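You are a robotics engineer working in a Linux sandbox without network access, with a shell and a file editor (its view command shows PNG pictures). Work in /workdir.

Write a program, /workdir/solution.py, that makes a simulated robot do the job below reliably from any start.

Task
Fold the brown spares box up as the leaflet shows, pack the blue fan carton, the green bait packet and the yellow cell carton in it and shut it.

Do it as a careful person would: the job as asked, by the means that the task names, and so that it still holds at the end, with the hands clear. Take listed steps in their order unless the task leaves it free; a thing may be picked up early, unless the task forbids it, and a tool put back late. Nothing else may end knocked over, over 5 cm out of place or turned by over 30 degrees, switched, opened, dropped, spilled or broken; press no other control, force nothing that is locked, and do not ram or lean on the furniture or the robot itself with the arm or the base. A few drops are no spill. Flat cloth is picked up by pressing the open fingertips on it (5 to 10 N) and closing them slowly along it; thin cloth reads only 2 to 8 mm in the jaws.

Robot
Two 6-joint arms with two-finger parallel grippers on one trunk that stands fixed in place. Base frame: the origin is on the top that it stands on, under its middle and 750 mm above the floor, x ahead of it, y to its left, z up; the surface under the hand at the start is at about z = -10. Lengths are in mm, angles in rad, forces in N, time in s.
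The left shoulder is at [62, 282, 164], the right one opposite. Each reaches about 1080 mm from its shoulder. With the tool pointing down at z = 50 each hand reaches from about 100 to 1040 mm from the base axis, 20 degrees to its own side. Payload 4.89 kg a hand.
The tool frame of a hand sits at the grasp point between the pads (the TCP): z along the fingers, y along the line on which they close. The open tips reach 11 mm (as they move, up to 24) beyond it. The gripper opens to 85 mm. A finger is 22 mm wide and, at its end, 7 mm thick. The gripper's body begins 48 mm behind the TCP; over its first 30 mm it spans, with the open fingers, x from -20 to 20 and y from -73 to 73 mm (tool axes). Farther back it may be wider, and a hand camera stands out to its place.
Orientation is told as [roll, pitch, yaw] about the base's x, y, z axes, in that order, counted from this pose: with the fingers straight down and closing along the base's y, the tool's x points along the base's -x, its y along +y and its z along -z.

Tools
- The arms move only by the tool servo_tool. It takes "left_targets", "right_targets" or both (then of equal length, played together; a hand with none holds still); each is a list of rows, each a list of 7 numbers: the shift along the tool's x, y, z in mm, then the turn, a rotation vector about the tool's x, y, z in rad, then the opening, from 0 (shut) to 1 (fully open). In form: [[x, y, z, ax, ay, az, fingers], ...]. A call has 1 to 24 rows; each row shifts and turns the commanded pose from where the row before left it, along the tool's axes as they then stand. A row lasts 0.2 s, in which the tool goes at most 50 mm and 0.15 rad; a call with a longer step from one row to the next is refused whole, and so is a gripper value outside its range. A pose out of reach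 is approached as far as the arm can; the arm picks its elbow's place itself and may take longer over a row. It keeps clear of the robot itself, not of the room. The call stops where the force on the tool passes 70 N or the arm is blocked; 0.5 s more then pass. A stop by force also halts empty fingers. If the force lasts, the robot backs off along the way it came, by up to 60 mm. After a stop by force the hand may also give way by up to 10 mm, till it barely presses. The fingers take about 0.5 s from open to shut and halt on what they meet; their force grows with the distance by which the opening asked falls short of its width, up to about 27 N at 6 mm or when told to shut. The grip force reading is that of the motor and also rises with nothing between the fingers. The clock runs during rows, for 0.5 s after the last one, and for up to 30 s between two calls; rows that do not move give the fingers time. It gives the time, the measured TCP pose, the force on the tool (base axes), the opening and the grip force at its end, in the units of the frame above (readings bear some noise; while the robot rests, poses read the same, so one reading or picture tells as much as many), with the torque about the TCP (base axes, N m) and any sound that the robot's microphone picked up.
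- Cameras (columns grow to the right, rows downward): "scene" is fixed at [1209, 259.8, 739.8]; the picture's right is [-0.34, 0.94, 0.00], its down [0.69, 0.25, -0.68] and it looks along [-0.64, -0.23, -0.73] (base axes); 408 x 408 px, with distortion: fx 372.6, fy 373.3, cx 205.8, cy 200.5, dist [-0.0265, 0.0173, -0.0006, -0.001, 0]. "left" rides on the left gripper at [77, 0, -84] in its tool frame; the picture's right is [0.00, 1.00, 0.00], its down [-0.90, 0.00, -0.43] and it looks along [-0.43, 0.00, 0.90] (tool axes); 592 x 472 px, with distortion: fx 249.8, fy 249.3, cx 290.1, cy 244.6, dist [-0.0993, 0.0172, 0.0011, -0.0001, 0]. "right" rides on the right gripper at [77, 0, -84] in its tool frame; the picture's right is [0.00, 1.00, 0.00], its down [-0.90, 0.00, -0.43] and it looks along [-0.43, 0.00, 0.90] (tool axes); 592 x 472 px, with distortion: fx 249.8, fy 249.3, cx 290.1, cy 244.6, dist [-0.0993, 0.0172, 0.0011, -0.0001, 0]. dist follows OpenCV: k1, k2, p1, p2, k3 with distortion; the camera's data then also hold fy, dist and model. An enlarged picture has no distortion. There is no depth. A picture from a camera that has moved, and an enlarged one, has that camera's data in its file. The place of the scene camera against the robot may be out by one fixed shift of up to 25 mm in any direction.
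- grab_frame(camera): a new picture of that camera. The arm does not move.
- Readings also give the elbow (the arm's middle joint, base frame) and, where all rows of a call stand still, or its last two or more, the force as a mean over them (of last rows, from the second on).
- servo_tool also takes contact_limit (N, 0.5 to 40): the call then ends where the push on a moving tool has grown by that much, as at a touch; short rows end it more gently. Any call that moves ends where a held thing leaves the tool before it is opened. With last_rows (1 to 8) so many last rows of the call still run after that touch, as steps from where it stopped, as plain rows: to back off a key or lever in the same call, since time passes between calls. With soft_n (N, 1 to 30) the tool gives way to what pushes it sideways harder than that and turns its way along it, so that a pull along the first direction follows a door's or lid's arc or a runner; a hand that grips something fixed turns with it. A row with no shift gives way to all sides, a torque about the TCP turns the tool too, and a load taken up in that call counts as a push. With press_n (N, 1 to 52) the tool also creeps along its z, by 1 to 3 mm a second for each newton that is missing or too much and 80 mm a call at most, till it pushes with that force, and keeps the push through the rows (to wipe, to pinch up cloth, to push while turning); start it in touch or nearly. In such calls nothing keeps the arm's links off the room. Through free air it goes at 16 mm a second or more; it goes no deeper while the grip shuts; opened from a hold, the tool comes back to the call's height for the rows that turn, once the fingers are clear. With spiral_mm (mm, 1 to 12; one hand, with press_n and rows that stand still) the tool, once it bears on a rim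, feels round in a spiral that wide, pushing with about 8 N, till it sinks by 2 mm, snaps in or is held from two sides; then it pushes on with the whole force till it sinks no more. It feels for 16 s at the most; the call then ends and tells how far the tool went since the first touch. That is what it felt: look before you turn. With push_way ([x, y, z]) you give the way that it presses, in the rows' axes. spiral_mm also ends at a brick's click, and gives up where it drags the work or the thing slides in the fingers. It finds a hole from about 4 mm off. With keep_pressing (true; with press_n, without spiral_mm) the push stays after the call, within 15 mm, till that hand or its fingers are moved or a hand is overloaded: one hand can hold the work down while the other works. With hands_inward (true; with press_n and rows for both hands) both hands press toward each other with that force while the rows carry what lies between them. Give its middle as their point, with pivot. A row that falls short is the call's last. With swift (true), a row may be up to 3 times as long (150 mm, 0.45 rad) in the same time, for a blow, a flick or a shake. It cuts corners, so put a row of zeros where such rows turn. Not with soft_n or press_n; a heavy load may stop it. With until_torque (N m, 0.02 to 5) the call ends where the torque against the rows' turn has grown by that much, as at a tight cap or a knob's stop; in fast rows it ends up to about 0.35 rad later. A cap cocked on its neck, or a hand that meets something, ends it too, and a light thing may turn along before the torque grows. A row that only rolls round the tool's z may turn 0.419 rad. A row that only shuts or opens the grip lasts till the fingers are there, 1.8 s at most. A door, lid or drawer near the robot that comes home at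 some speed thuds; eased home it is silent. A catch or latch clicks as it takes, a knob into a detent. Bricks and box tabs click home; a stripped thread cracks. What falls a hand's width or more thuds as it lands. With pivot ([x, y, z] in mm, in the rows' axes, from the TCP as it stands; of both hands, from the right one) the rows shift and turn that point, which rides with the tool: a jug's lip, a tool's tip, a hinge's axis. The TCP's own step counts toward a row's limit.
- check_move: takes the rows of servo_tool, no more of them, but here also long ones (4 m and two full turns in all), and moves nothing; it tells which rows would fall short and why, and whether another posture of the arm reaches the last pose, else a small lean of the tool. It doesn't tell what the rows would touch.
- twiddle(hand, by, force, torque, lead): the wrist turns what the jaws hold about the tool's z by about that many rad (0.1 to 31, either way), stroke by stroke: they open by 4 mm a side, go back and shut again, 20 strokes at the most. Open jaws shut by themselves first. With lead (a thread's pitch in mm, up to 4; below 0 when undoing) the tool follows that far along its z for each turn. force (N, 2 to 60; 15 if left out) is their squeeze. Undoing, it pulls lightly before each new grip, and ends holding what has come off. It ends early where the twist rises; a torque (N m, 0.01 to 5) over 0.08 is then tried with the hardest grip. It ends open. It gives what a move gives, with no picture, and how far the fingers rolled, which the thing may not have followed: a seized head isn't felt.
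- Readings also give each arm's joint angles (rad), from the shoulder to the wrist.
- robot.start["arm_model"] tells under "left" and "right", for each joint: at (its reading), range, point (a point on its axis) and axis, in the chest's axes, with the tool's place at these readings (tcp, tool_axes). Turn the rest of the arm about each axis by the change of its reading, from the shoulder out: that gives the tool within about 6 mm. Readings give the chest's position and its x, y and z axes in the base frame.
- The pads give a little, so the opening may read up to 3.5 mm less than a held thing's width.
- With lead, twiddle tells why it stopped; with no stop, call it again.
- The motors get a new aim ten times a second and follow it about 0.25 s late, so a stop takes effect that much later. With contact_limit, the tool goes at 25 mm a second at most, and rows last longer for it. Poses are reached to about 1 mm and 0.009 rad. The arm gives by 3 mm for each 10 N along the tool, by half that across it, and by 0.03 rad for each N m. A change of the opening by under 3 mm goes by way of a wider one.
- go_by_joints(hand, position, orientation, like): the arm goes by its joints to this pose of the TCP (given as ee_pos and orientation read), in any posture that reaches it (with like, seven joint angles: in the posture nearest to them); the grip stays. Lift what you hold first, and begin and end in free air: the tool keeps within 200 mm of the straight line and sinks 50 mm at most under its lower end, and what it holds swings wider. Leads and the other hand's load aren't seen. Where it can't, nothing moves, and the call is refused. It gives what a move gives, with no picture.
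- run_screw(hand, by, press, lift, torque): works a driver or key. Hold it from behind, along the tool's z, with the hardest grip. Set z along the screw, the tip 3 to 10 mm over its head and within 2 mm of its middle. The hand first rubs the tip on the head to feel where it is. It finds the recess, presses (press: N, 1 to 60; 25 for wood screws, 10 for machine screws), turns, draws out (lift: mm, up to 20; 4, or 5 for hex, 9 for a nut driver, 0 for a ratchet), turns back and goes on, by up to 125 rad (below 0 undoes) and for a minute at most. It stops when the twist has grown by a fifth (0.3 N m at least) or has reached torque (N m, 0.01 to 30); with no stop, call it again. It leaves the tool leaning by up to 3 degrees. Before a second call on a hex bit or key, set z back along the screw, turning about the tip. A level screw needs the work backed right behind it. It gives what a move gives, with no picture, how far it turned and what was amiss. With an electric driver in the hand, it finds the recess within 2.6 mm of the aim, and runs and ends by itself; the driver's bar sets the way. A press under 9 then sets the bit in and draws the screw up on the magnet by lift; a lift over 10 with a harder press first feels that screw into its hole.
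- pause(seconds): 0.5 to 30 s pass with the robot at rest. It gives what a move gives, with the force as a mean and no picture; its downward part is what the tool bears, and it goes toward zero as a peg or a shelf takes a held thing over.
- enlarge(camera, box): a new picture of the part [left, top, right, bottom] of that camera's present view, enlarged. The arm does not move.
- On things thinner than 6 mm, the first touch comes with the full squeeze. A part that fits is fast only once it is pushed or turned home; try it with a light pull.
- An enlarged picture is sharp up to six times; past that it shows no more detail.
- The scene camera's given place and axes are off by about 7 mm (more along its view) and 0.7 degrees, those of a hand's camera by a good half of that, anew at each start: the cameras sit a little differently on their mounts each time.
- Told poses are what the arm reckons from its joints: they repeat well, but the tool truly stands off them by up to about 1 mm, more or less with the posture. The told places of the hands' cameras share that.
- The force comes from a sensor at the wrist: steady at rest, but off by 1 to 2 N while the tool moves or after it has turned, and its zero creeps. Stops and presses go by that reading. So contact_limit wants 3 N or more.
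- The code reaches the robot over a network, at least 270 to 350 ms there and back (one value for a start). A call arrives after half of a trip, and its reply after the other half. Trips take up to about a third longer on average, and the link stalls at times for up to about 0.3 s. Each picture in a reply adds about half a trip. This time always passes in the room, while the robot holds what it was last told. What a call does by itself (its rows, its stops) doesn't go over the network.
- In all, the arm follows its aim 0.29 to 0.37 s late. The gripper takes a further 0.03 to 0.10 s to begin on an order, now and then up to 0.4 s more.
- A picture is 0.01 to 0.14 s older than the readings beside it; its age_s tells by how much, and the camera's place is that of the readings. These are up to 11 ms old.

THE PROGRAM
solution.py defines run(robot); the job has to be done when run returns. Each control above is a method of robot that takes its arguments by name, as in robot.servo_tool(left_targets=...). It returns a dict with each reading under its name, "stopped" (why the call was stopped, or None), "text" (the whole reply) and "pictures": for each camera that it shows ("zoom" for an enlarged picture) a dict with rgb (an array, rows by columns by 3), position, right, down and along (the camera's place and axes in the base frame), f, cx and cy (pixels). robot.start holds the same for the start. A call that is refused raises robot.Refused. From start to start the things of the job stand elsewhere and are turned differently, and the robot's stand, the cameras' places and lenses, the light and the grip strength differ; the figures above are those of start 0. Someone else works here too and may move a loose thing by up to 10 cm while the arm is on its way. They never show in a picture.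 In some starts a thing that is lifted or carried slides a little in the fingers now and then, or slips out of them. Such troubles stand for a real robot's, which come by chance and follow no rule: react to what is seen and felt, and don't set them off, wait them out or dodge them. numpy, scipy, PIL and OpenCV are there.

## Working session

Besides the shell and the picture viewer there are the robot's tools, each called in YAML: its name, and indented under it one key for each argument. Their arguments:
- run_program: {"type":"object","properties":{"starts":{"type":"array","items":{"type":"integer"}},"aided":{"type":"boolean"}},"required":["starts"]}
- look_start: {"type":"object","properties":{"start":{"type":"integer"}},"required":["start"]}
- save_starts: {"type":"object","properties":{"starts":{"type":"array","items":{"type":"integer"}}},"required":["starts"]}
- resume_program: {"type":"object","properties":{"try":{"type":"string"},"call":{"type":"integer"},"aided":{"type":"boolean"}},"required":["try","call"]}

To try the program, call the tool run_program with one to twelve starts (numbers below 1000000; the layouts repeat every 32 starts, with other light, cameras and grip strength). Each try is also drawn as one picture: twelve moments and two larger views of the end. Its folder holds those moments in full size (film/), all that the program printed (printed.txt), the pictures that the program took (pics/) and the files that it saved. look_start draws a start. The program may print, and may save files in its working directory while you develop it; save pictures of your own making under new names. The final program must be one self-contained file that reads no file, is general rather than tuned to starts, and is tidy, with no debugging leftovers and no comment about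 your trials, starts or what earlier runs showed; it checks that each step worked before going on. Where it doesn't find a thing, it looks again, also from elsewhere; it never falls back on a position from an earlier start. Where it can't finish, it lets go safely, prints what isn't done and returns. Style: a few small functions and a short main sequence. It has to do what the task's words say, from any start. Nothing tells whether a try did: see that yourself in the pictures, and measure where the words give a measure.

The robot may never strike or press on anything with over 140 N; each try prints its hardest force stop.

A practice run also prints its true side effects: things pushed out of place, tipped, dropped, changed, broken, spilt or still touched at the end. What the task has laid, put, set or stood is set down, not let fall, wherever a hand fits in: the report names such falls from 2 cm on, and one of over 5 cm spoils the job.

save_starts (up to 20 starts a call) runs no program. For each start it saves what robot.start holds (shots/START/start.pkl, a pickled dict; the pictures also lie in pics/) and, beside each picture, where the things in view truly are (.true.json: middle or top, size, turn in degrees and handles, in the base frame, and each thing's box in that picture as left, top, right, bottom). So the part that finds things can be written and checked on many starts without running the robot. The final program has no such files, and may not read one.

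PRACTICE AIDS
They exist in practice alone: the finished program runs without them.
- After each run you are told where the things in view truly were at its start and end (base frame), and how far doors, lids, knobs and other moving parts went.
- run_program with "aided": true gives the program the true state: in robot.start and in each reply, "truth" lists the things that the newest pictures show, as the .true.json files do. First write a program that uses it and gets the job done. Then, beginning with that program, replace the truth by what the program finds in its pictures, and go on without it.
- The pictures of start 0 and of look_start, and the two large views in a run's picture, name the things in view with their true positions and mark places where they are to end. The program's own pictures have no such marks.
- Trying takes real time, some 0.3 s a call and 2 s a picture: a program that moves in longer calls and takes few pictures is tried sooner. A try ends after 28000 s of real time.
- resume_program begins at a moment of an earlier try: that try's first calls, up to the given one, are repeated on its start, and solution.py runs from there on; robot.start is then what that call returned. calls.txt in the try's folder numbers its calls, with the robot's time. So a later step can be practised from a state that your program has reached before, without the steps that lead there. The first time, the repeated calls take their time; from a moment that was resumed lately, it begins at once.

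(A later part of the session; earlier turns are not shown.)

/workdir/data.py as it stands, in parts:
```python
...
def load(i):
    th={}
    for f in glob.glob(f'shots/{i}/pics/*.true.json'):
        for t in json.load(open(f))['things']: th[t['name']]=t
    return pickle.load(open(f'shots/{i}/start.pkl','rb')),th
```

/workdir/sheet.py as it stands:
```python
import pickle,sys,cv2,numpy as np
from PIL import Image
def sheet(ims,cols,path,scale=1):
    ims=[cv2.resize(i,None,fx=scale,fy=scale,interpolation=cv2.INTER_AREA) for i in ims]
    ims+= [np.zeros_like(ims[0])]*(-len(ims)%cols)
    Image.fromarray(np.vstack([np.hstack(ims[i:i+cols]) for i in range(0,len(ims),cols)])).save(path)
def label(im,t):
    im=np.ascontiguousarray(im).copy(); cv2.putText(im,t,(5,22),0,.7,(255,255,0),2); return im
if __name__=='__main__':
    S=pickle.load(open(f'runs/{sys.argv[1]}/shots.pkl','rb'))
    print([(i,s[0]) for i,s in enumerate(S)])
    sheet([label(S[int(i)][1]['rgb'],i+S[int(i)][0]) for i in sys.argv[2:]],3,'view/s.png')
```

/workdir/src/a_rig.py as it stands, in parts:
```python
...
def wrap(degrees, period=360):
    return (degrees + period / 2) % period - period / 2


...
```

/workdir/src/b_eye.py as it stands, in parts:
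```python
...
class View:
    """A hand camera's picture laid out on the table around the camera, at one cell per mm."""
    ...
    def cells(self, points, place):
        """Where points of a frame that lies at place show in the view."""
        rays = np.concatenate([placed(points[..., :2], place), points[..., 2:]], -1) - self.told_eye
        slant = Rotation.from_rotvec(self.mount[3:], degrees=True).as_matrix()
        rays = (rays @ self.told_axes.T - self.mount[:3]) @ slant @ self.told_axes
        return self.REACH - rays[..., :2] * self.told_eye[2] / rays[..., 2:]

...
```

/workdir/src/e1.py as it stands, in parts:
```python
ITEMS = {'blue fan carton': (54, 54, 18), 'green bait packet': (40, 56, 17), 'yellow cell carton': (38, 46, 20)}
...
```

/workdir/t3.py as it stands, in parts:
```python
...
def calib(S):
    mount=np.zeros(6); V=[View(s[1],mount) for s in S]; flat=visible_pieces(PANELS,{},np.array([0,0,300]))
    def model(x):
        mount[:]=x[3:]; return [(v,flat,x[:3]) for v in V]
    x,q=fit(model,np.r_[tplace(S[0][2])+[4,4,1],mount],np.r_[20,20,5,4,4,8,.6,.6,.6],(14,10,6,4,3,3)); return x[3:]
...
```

View /workdir/view/s.png

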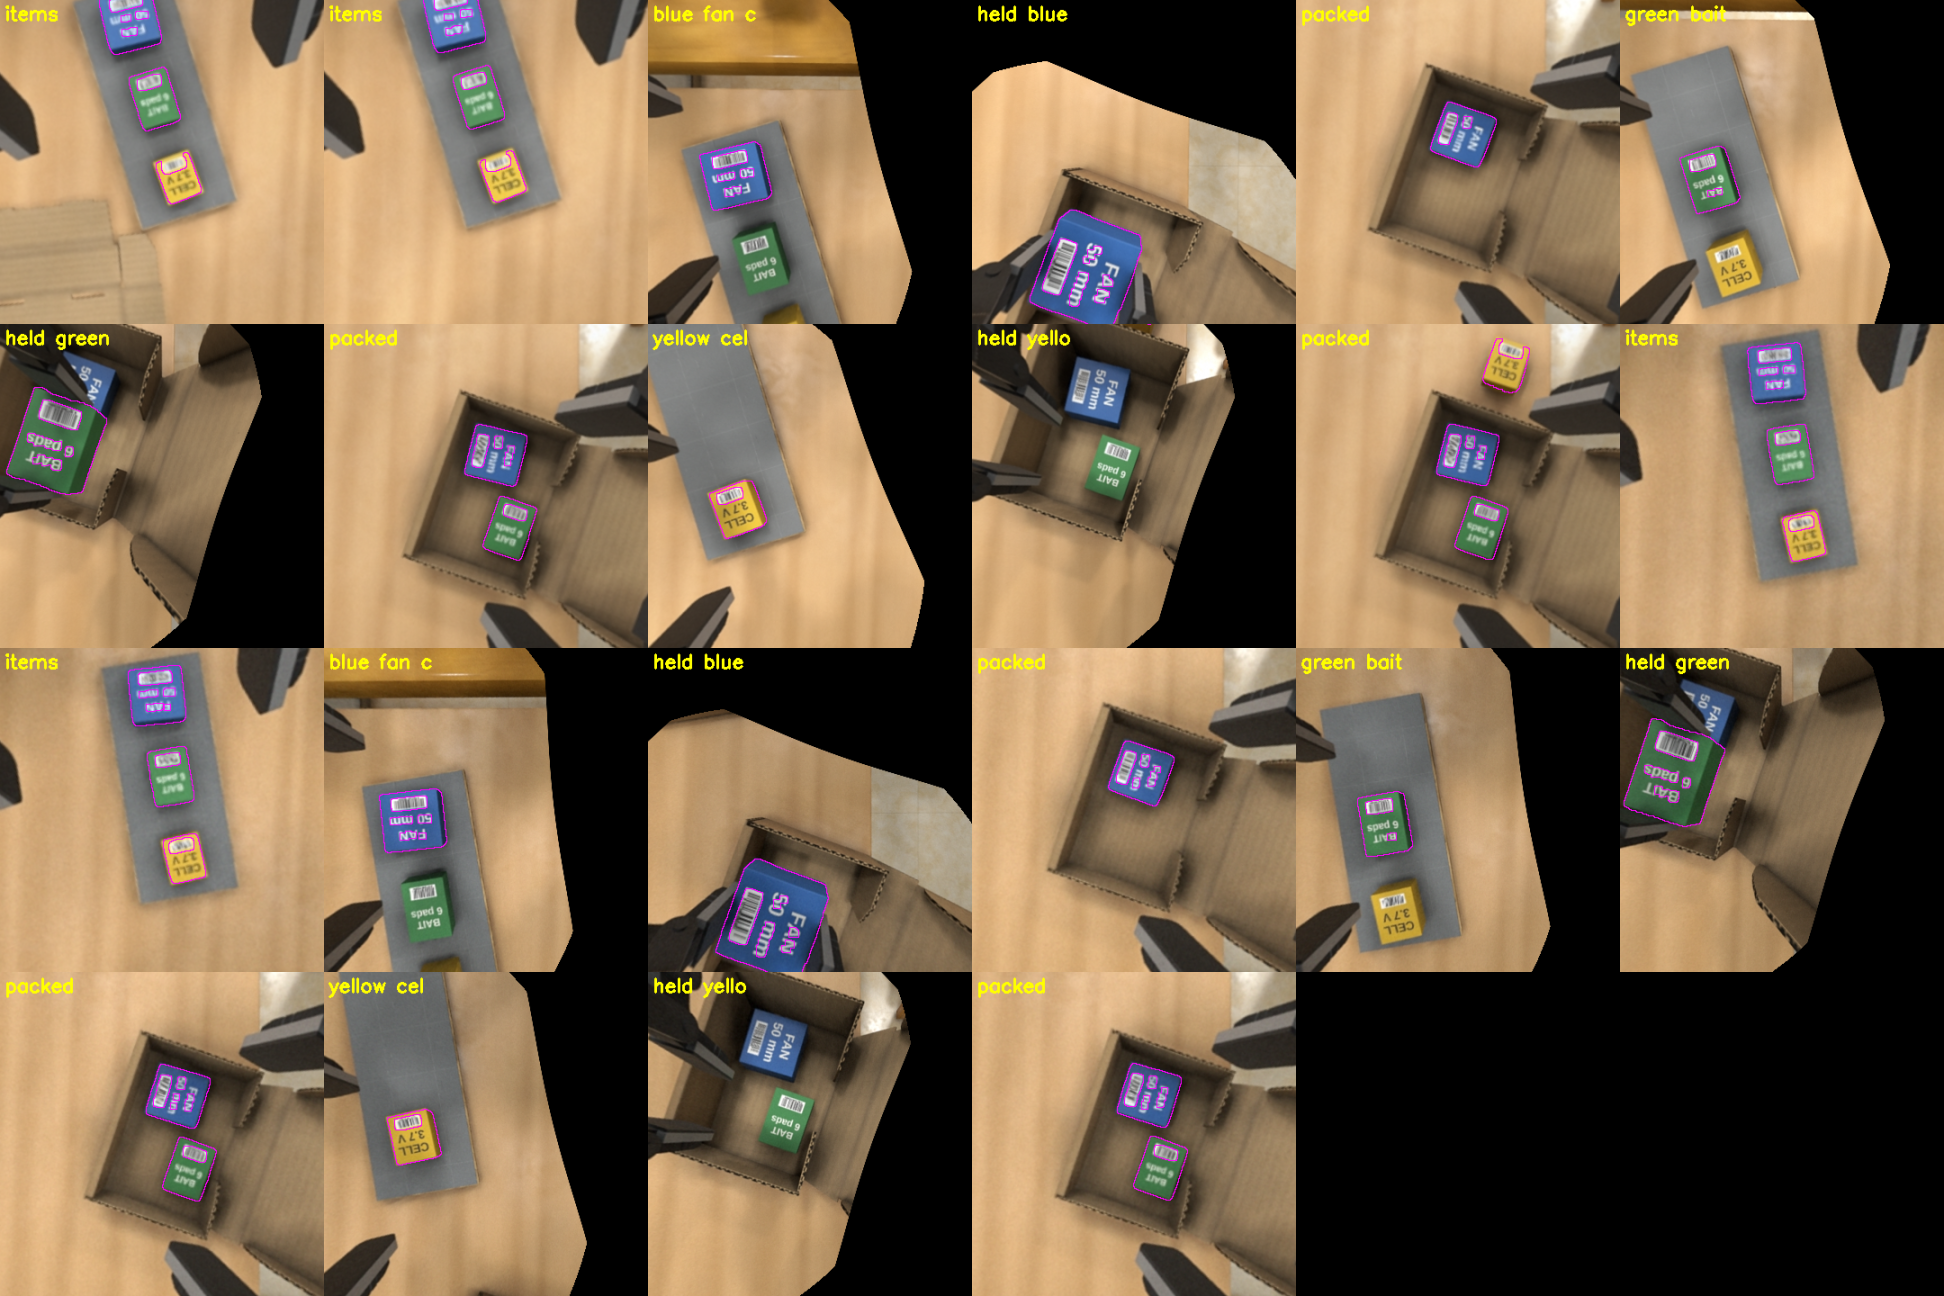

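```bash
cd /workdir && grep -v LOOK runs/049_start28/log.txt | sed 's/ |.*//' | cut -c1-130; grep LOOK runs/049_start28/log.txt | tail -6 | cut -c1-200
```

```text
15 dragged l(-39.9 111.6 3.9) g0 F(0 -3 11) 
29 hold r(8.7 41.2 7.1) g0 F(2 -2 41) 
33 edge l(55.4 0.1 -0.5) g0 F(8 0 5) ls=0
34 top l(42.9 0.6 29.5) g0 F(10 2 4) ls=42
36 over l(-20.2 0.3 24.5) g0 F(11 -0 9) ls=147
37 rel l(20.3 0.1 79.8) g0 F(-0 1 0) ls=87
45 grip l(-81.9 0.2 14.1) g3 F(1 -2 0) ls=90 rs=0
52 carry l(-80.8 0.3 14.1) g3 F(2 0 3) ls=90 rs=0
59 hold r(0.2 -42.3 7.1) g0 F(-4 2 39) 
61 edge l(55.3 0.6 -0.4) g0 F(7 1 6) rs=0
62 top l(42.7 1.1 30.4) g0 F(10 3 4) rs=43
64 over l(-21.0 0.2 24.6) g0 F(9 -0 10) rs=147
65 rel l(20.2 -0.1 80.5) g0 F(-1 1 -0) rs=87
71 ear l(42.8 59.9 11.1) g0 F(-1 3 -1) rbe=108 ls=87 rs=90
72 rel l(64.4 93.5 69.6) g0 F(-0 2 -1) rbe=62 ls=87 rs=87
75 ear l(-43.1 60.3 10.9) g0 F(-1 3 -1) lbe=105 ls=91 rs=86
76 rel l(-64.0 93.8 69.5) g0 F(-1 2 -1) lbe=60 ls=87 rs=86
83 hold l(0.1 32.1 7.0) g0 F(-2 -4 47) 
90 ear r(47.4 -39.6 7.0) g0 F(-2 -1 -2) rfe=137 ls=87 rs=86
91 rel r(65.2 -92.4 69.3) g0 F(-1 -1 -2) rfe=79 ls=87 rs=85
94 ear r(-47.0 -39.3 7.3) g0 F(-1 -1 -1) lfe=136 ls=87 rs=85
95 rel r(-64.7 -92.5 69.3) g0 F(-1 1 -2) lfe=79 ls=86 rs=85
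101 edge r(105.5 0.7 0.1) g0 F(17 -3 11) fw=-0 wt=0 iw=0
103 top r(80.9 0.7 48.9) g0 F(4 -1 0) fw=7 wt=39 iw=15
104 back r(110.2 -0.1 2.0) g0 F(-0 -1 -1) fw=0 wt=16 iw=1 ls=86 rs=85 lfe=79 rfe=79
106  r(102.6 0.2 1.4) g0 F(2 -1 -1) fw=0 wt=16 iw=1 ls=86 rs=85 lfe=79 rfe=79
107  r(97.9 0.2 14.3) g0 F(3 -2 -1) fw=3 wt=24 iw=4 ls=86 rs=85 lfe=79 rfe=79
108  r(91.0 0.1 26.5) g0 F(4 -3 -1) fw=7 wt=31 iw=7 ls=86 rs=85 lfe=79 rfe=79
109  r(81.4 0.3 34.9) g0 F(4 -1 1) fw=8 wt=40 iw=12 ls=86 rs=85 lfe=79 rfe=79
110  r(69.6 0.1 39.7) g0 F(4 -2 0) fw=7 wt=56 iw=12 ls=86 rs=85 lfe=79 rfe=79
111  r(57.4 0.1 42.1) g0 F(2 -2 -0) fw=8 wt=70 iw=12 ls=86 rs=85 lfe=79 rfe=79
112  r(42.5 0.1 53.0) g0 F(4 -1 -2) fw=23 wt=75 iw=10 ls=86 rs=85 lfe=79 rfe=79
113  r(27.6 0.4 59.0) g0 F(3 -2 -1) fw=37 wt=78 iw=10 ls=85 rs=85 lfe=79 rfe=79
114  r(12.2 0.6 61.9) g0 F(2 -2 -0) fw=52 wt=78 iw=9 ls=83 rs=83 lfe=82 rfe=82
115  r(-3.4 -0.1 61.6) g0 F(2 -1 -0) fw=67 wt=78 iw=8 ls=82 rs=82 lfe=85 rfe=85
116  r(-14.0 0.5 58.2) g0 F(2 -1 2) fw=77 wt=78 iw=8 ls=82 rs=82 lfe=94 rfe=94
117  r(-19.6 0.5 51.9) g0 F(1 -2 3) fw=81 wt=84 iw=9 ls=86 rs=86 lfe=97 rfe=97
118  r(-19.9 0.2 47.5) g0 F(1 -2 8) fw=81 wt=93 iw=7 ls=89 rs=89 lfe=92 rfe=92
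119  r(1.2 -41.3 46.0) g0 F(1 -2 7) fw=82 wt=96 iw=7 ls=90 rs=90 lfe=93 rfe=93
120  r(0.4 -43.9 47.2) g18 F(2 3 7) fw=75 wt=96 iw=9 ls=90 rs=90 lfe=89 rfe=89
121  r(0.6 -57.1 46.7) g48 F(0 3 6) fw=75 wt=96 iw=10 ls=90 rs=90 lfe=89 rfe=89
122  r(0.5 -58.4 40.2) g49 F(1 2 5) fw=75 wt=95 iw=10 ls=90 rs=90 lfe=89 rfe=89
  ! 123 ['stopped in row 5 (right hand): the held thing left the tool; the commanded pose is now the measured one']
124  r(0.8 -46.9 39.5) g34 F(-0 -3 3) fw=86 wt=94 iw=6 ls=89 rs=89 lfe=89 rfe=89
125  r(0.7 -46.3 34.2) g34 F(-0 -1 6) fw=88 wt=98 iw=14 ls=90 rs=90 lfe=90 rfe=90
126  r(0.9 -46.5 28.2) g33 F(1 -1 7) fw=88 wt=98 iw=28 ls=90 rs=90 lfe=90 rfe=90
  ! 127 ['stopped in row 2 (right hand): the held thing left the tool; the commanded pose is now the measured one']
128  r(0.4 -49.7 22.0) g26 F(1 2 2) fw=88 wt=98 iw=48 ls=90 rs=90 lfe=90 rfe=90
129 pinch r(0.2 -57.4 20.6) g9 F(3 5 -2) fw=90 wt=71 iw=109
130 open r(0.0 -58.8 23.1) g30 F(0 -0 0) fw=90 wt=78 iw=100
  ! 133 ['heard: click, click']
133 seat r(-0.0 -59.4 48.3) g0 F(-3 -1 8) fw=90 wt=81 iw=98
134 seat r(0.0 -59.2 48.1) g0 F(-4 -1 13) fw=90 wt=81 iw=98
135 seat r(0.1 -59.3 47.9) g0 F(-4 0 21) fw=89 wt=83 iw=96
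137 seated r(0.2 -59.0 70.9) g0 F(0 -1 -0) fw=89 wt=83 iw=96
144 grip r(0.5 -59.1 19.4) g10 F(1 -0 2) fw=90 wt=84 iw=97
148 ear l(55.8 30.1 10.8) g0 F(-0 3 -1) rbe=160 ls=90 rs=90
149 rel l(64.5 93.6 69.3) g0 F(-1 3 -0) rbe=94 ls=90 rs=90
153 ear l(-55.1 30.6 10.7) g0 F(0 3 -2) lbe=156 ls=90 rs=90
154 rel l(-64.2 93.5 69.3) g0 F(-1 2 -2) lbe=91 ls=90 rs=90
158 carry r(0.9 -58.7 19.3) g10 F(-0 1 0) fw=90 wt=84 iw=97
165 hold r(-0.2 134.7 7.9) g0 F(1 4 36) 
169 edge l(47.6 0.3 -0.4) g0 F(10 2 3) rlw=0
170 top l(36.8 0.6 24.5) g0 F(12 2 4) rlw=42
172 over l(-24.9 -0.2 12.7) g0 F(2 2 0) rlw=163
173 rel l(20.9 -0.2 79.7) g0 F(0 2 -1) rlw=97
175 edge l(49.3 0.1 -2.9) g0 F(15 -3 4) llw=-0
176 top l(38.1 -0.3 22.9) g0 F(15 -4 7) llw=44
178 over l(-23.9 0.1 13.2) g0 F(1 -2 1) llw=163
179 rel l(22.8 0.3 80.0) g0 F(0 -1 -1) llw=97
184 edge l(47.7 0.0 -3.5) g0 F(12 -1 -1) lf=-0
185 top l(38.9 0.1 21.6) g0 F(15 3 4) lf=42
186 over l(6.0 -0.3 28.0) g0 F(6 1 0) lf=102
187 rel l(61.1 -0.5 79.8) g0 F(2 1 -1) lf=53
193 grip r(-0.1 -58.2 18.1) g10 F(0 -0 1) fw=90 wt=84 iw=97
194 carry r(-0.0 -58.0 18.4) g10 F(0 -1 0) fw=90 wt=84 iw=97
207 100 l(-16.6 -0.1 133.9) g0 F(3 -0 -1) bw=-0? l=13 lf=53 llw=97 rlw=97 lbe=91? rbe=93? ls=90
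209 rel l(207.7 -0.6 198.1) g0 F(1 -0 -1) bw=47 l=13? lf=53 llw=97? rlw=97? lbe=91 rbe=93 ls=90
223 item l(0.1 0.3 19.5) g53 F(-3 0 -2) 
228 down l(-35.3 -15.2 10.6) g53 F(-0 1 -1) 
229 open l(-35.0 -15.3 8.8) g59 F(-0 1 -0) 
236 item l(-0.4 -0.1 19.8) g55 F(-2 1 -1) 
241 down l(27.1 25.7 10.8) g55 F(-1 2 -1) 
242 open l(26.8 25.8 9.1) g61 F(-1 2 -1) 
250 item l(2.5 -0.7 30.3) g39 F(-1 -7 30) 
255 down l(33.3 -20.3 8.9) g36 F(-0 3 -1) 
256 open l(33.2 -20.3 9.2) g51 F(-1 3 -1) 
blue fan carton [-39.7 -10.5] 2.0 [-7.0, 11.0]
green bait packet [27.3 25.3] -90.0 [-7.0, 10.0]
yellow cell carton [-248.7 -184. ] -60.0 [2.0, 22.0]
263 top r(0.9 -65.5 45.1) g0 F(-4 -1 15) ls=90 fw=89 wt=84 iw=95
266  l(0.5 190.8 50.8) g85 F(1 -1 -0) bw=45? l=0 lf=53 llw=97 rlw=97 lbe=91? rbe=93? fw=89 wt=84
267  l(0.3 150.8 76.1) g85 F(2 0 -1) bw=62 l=2 lf=53 llw=97 rlw=97 lbe=91? rbe=93? fw=89 wt=84
268  l(0.2 110.5 85.3) g85 F(2 0 -1) bw=79 l=4 lf=53 llw=97 rlw=97 lbe=91 rbe=93? fw=89 wt=84
269  l(0.3 71.6 84.1) g85 F(1 1 0) bw=91 l=12 lf=53? llw=97 rlw=97 lbe=91 rbe=93 fw=90 wt=84
270  l(0.2 37.0 71.3) g85 F(2 1 0) bw=91 l=38 lf=53 llw=97? rlw=97 lbe=91 rbe=93 fw=90 wt=84
271  l(0.3 34.8 62.0) g85 F(2 2 2) bw=91 l=48 lf=53 llw=97? rlw=97 lbe=92 rbe=93 fw=89 wt=84
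272  l(0.0 32.8 55.0) g85 F(2 1 2) bw=91 l=56 lf=53 llw=97 rlw=97? lbe=92 rbe=93 fw=89 wt=84
275 free l(-0.1 32.6 54.5) g85 F(1 0 0) bw=91 l=56 lf=53 llw=97 rlw=97 lbe=92 rbe=93 fw=89 wt=84
276 tuck r(0.3 -79.0 79.0) g0 F(-1 -0 -1) bw=91 l=56 lf=53 llw=97 rlw=97 lbe=92 rbe=93 fw=89 wt=84
277 tuck r(0.4 -73.1 68.5) g0 F(-1 -1 -0) bw=90 l=56 lf=71 llw=97 rlw=97 lbe=91 rbe=93 fw=89 wt=84
278 tuck r(0.6 -66.8 57.6) g0 F(-0 -1 -0) bw=90 l=57 lf=85 llw=97 rlw=97? lbe=91 rbe=93 fw=89 wt=84
279 tuck r(0.4 -61.6 50.0) g0 F(-0 -1 -1) bw=90 l=57 lf=93 llw=97 rlw=97? lbe=91 rbe=93 fw=89 wt=84
280 tuck r(0.5 -61.0 48.1) g0 F(-2 -3 8) bw=90 l=57 lf=94 llw=97 rlw=97? lbe=91 rbe=93 fw=90 wt=84
281 (1, 18, 40) l(0.5 30.3 47.1) g85 F(-2 3 3) bw=91 l=66 lf=103 llw=97? rlw=97 lbe=91 rbe=93 fw=89 wt=84
281 tuck r(0.5 -61.2 48.1) g0 F(-2 -3 8) 
282 (1, 16, 35) l(0.4 27.6 41.5) g85 F(1 3 2) bw=91 l=73 lf=104 llw=97? rlw=97 lbe=91 rbe=93 fw=89 wt=84
282 tuck r(0.6 -61.2 48.1) g0 F(-2 -2 8) 
283 (1, 16, 31) l(0.4 26.8 38.7) g85 F(1 4 2) bw=88 l=81 lf=98 llw=97 rlw=97? lbe=91 rbe=93 fw=89 wt=84
283 tuck r(0.6 -61.2 48.1) g0 F(-2 -3 8) 
284 (1, 16, 27) l(0.2 26.0 36.5) g85 F(0 7 2) bw=87 l=86 lf=93 llw=97 rlw=97? lbe=91 rbe=91 fw=89 wt=84
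284 tuck r(0.6 -61.4 48.1) g0 F(-2 -3 8) 
285 (1, 16, 24) l(0.5 25.8 35.6) g85 F(-1 6 3) bw=87 l=88 lf=92 llw=97 rlw=97? lbe=89 rbe=89 fw=89 wt=84
285 tuck r(0.7 -61.4 48.1) g0 F(-2 -3 8) 
  ! 286 ['stopped in row 11 (left hand): the held thing left the tool; the commanded pose is now the measured one']
287 press r(1.7 -55.2 48.0) g0 F(-3 -13 10) bw=87 l=92 lf=87 llw=96 rlw=97? lbe=89 rbe=89 fw=90 wt=84
289 rel l(0.5 32.8 39.7) g85 F(1 1 -1) bw=87 l=92 lf=86 llw=95 rlw=97? lbe=89 rbe=89 fw=89 wt=85
290 rel l(0.7 91.9 100.1) g85 F(2 0 -1) bw=87 l=92 lf=86 llw=95 rlw=97? lbe=89 rbe=89 fw=89 wt=85
291 rel r(0.5 -51.7 56.6) g0 F(-1 1 -2) bw=87 l=92 lf=86 llw=95 rlw=97? lbe=89 rbe=89 fw=89 wt=85
295 END l(0.6 83.7 99.9) g85 F(1 0 -1) bw=87 fw=89? iw=95 l=92 lbe=89 lf=86 lfe=90? llw=95 ls=90 rbe=89 rfe=90? rlw=95 rs=90 wt=85
196 LOOK flap l(1.4 84.0 180.2) g85 F(2 -0 0) bw=-0 fw=90 iw=97 l=0? lbe=91 lf=53? lfe=90 llw=97? ls=90 rbe=93 rfe=90 rlw=97 rs=90 wt=84 | 729 131 -8 -20 0
216 LOOK back l(0.4 15.2 179.2) g85 F(1 -0 -0) bw=47 fw=89 iw=95 l=1 lbe=91 lf=53 lfe=90? llw=97 ls=90? rbe=93 rfe=90? rlw=97 rs=90 wt=84 | 729 131 -8 -20 0
232 LOOK packed l(1.3 22.6 179.4) g83 F(2 -1 -0) bw=45 fw=89? iw=95 l=0 lbe=91 lf=53 lfe=90? llw=97 ls=90 rbe=93 rfe=90? rlw=97 rs=90 wt=84 | 726 124 -8 -19 0
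246 LOOK packed l(1.2 14.3 179.7) g83 F(2 -1 -0) bw=45 fw=89 iw=95 l=0 lbe=91 lf=53 lfe=90? llw=97 ls=90? rbe=93 rfe=90? rlw=97 rs=90 wt=84 | 726 124 -8 -19 0
260 LOOK packed l(1.5 15.3 180.8) g85 F(2 -1 0) bw=45 fw=89 iw=95 l=0 lbe=91 lf=53 lfe=90? llw=97 ls=90? rbe=93 rfe=90? rlw=97 rs=90 wt=84 | 726 124 -8 -19 0
294 LOOK shut r(-4.8 -133.1 180.6) g85 F(1 -1 3) bw=87 fw=89? iw=95 l=92 lbe=89 lf=86 lfe=90? llw=95 ls=90 rbe=89 rfe=90? rlw=95 rs=90 wt=85 | 730 131 -8 -18 0
```

```bash
cd /workdir && cat > eye.py <<'E'
import pickle,glob,time,sys
exec(''.join(open(f'/workdir/src/{n}.py').read() for n in('a_rig','b_eye','c_job')))
from sheet import sheet,label
np.set_printoptions(suppress=True,precision=2,linewidth=200)
def shots(run):
    S=pickle.load(open(f'/workdir/runs/{run}/shots.pkl','rb'))
    for s in S:
        if s[1]['rgb'].ndim<3: s[1]['rgb']=cv2.imdecode(s[1]['rgb'],1)
    return S
def tplace(T,n=''): return np.array([*T[n]['centre'][:2],T[n]['yaw']])
def tangles(T): return {n.replace('lid flap','flap').replace('lid wing','wing'):t['now'] for n,t in T.items() if 'now' in t}
def overlay(v,pieces,place,c,R=290,s=1.5,base=None):
    im=v.rgb if base is None else base
    c0=v.cells(np.array([[*c,0.]]),place)[0].astype(int)-R
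    im=np.pad(im,((400,400),(400,400),(0,0)))[c0[0]+400:c0[0]+400+2*R,c0[1]+400:c0[1]+400+2*R]
    im=cv2.resize(im,None,fx=s,fy=s,interpolation=cv2.INTER_CUBIC)
    if pieces is not None:
        for p in (v.cells(pieces.mean(1),place)-c0+.5)*s: cv2.circle(im,(int(p[1]*16-8),int(p[0]*16-8)),12,(255,0,255),-1,cv2.LINE_AA,4)
    return im
E
sed -i 's/    print(\[(i,s\[0\]) for i,s in enumerate(S)\])/    for s in S: s[1]["rgb"]=cv2.imdecode(s[1]["rgb"],1)/' sheet.py
cat > t6.py <<'E'
from eye import *
from t3 import calib
for run in sys.argv[1:]:
    S=shots(run); M=calib([s for s in S if s[0]=='survey' and s[1]['hand']=='left']); print(run,M)
    for tag,p,T,t in S:
        if not(tag in('items','packed','shut','side2') or ' ' in tag): continue
        v=View(p,M); o=[]; t0=time.time()
        for it in ITEMS:
            r=v.spot(it,T[it.name]['foot_top_z'][0]+10)
            if r is not None: r=r-tplace(T,it.name); r[2]=wrap(r[2],90 if 'blue' in it.name else 180); r=r.round(1)
            o.append(r)
        print(tag[:10],*o,round(time.time()-t0,1))
E
python t6.py 049_start16
```

```text
049_start16 [ 4.04  4.42  1.27  0.    0.51 -0.25]
items [ 0.4 -0.8 -0.1] [ 0.5 -0.3 -0.2] [ 0.5 -0.5 -2.3] 0.1
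side2 None None [ 1.2  1.2 -2.3] 0.1
items [ 0.4 -0.4 -0.2] [ 0.5 -0.1 -0.3] [ 0.4 -0.1 -2.3] 0.1
blue fan c [ 0.5 -1.3 -0.2] [ 1.2 -1.1  0.3] [ 1.6 -0.8  0.3] 0.1
held blue  [ 1.1  0.1 -0.7] None None 0.0
packed [ 0.4  0.4 -0.9] [ 0.4  0.3 -0.8] [1.1 1.2 0.7] 0.1
green bait None [ 1.  -1.1  0.2] [ 1.2 -0.6  0.2] 0.0
held green None [ 0.2 -1.6  0.7] None 0.0
packed [ 0.6  0.3 -0.5] [1.  0.2 0.8] [1.8 1.  0.8] 0.1
yellow cel None None [ 0.9 -0.3 -1.9] 0.0
held yello [-0.8 -1.7 -0.5] [ 1.2 -0.8  1.4] None 0.1
packed [ 0.3  0.2 -0.5] [ 0.9 -0.   1.4] [-0.   0.1  1.9] 0.1
shut None None [ 4.6 -7.2  3.1] 0.0
```

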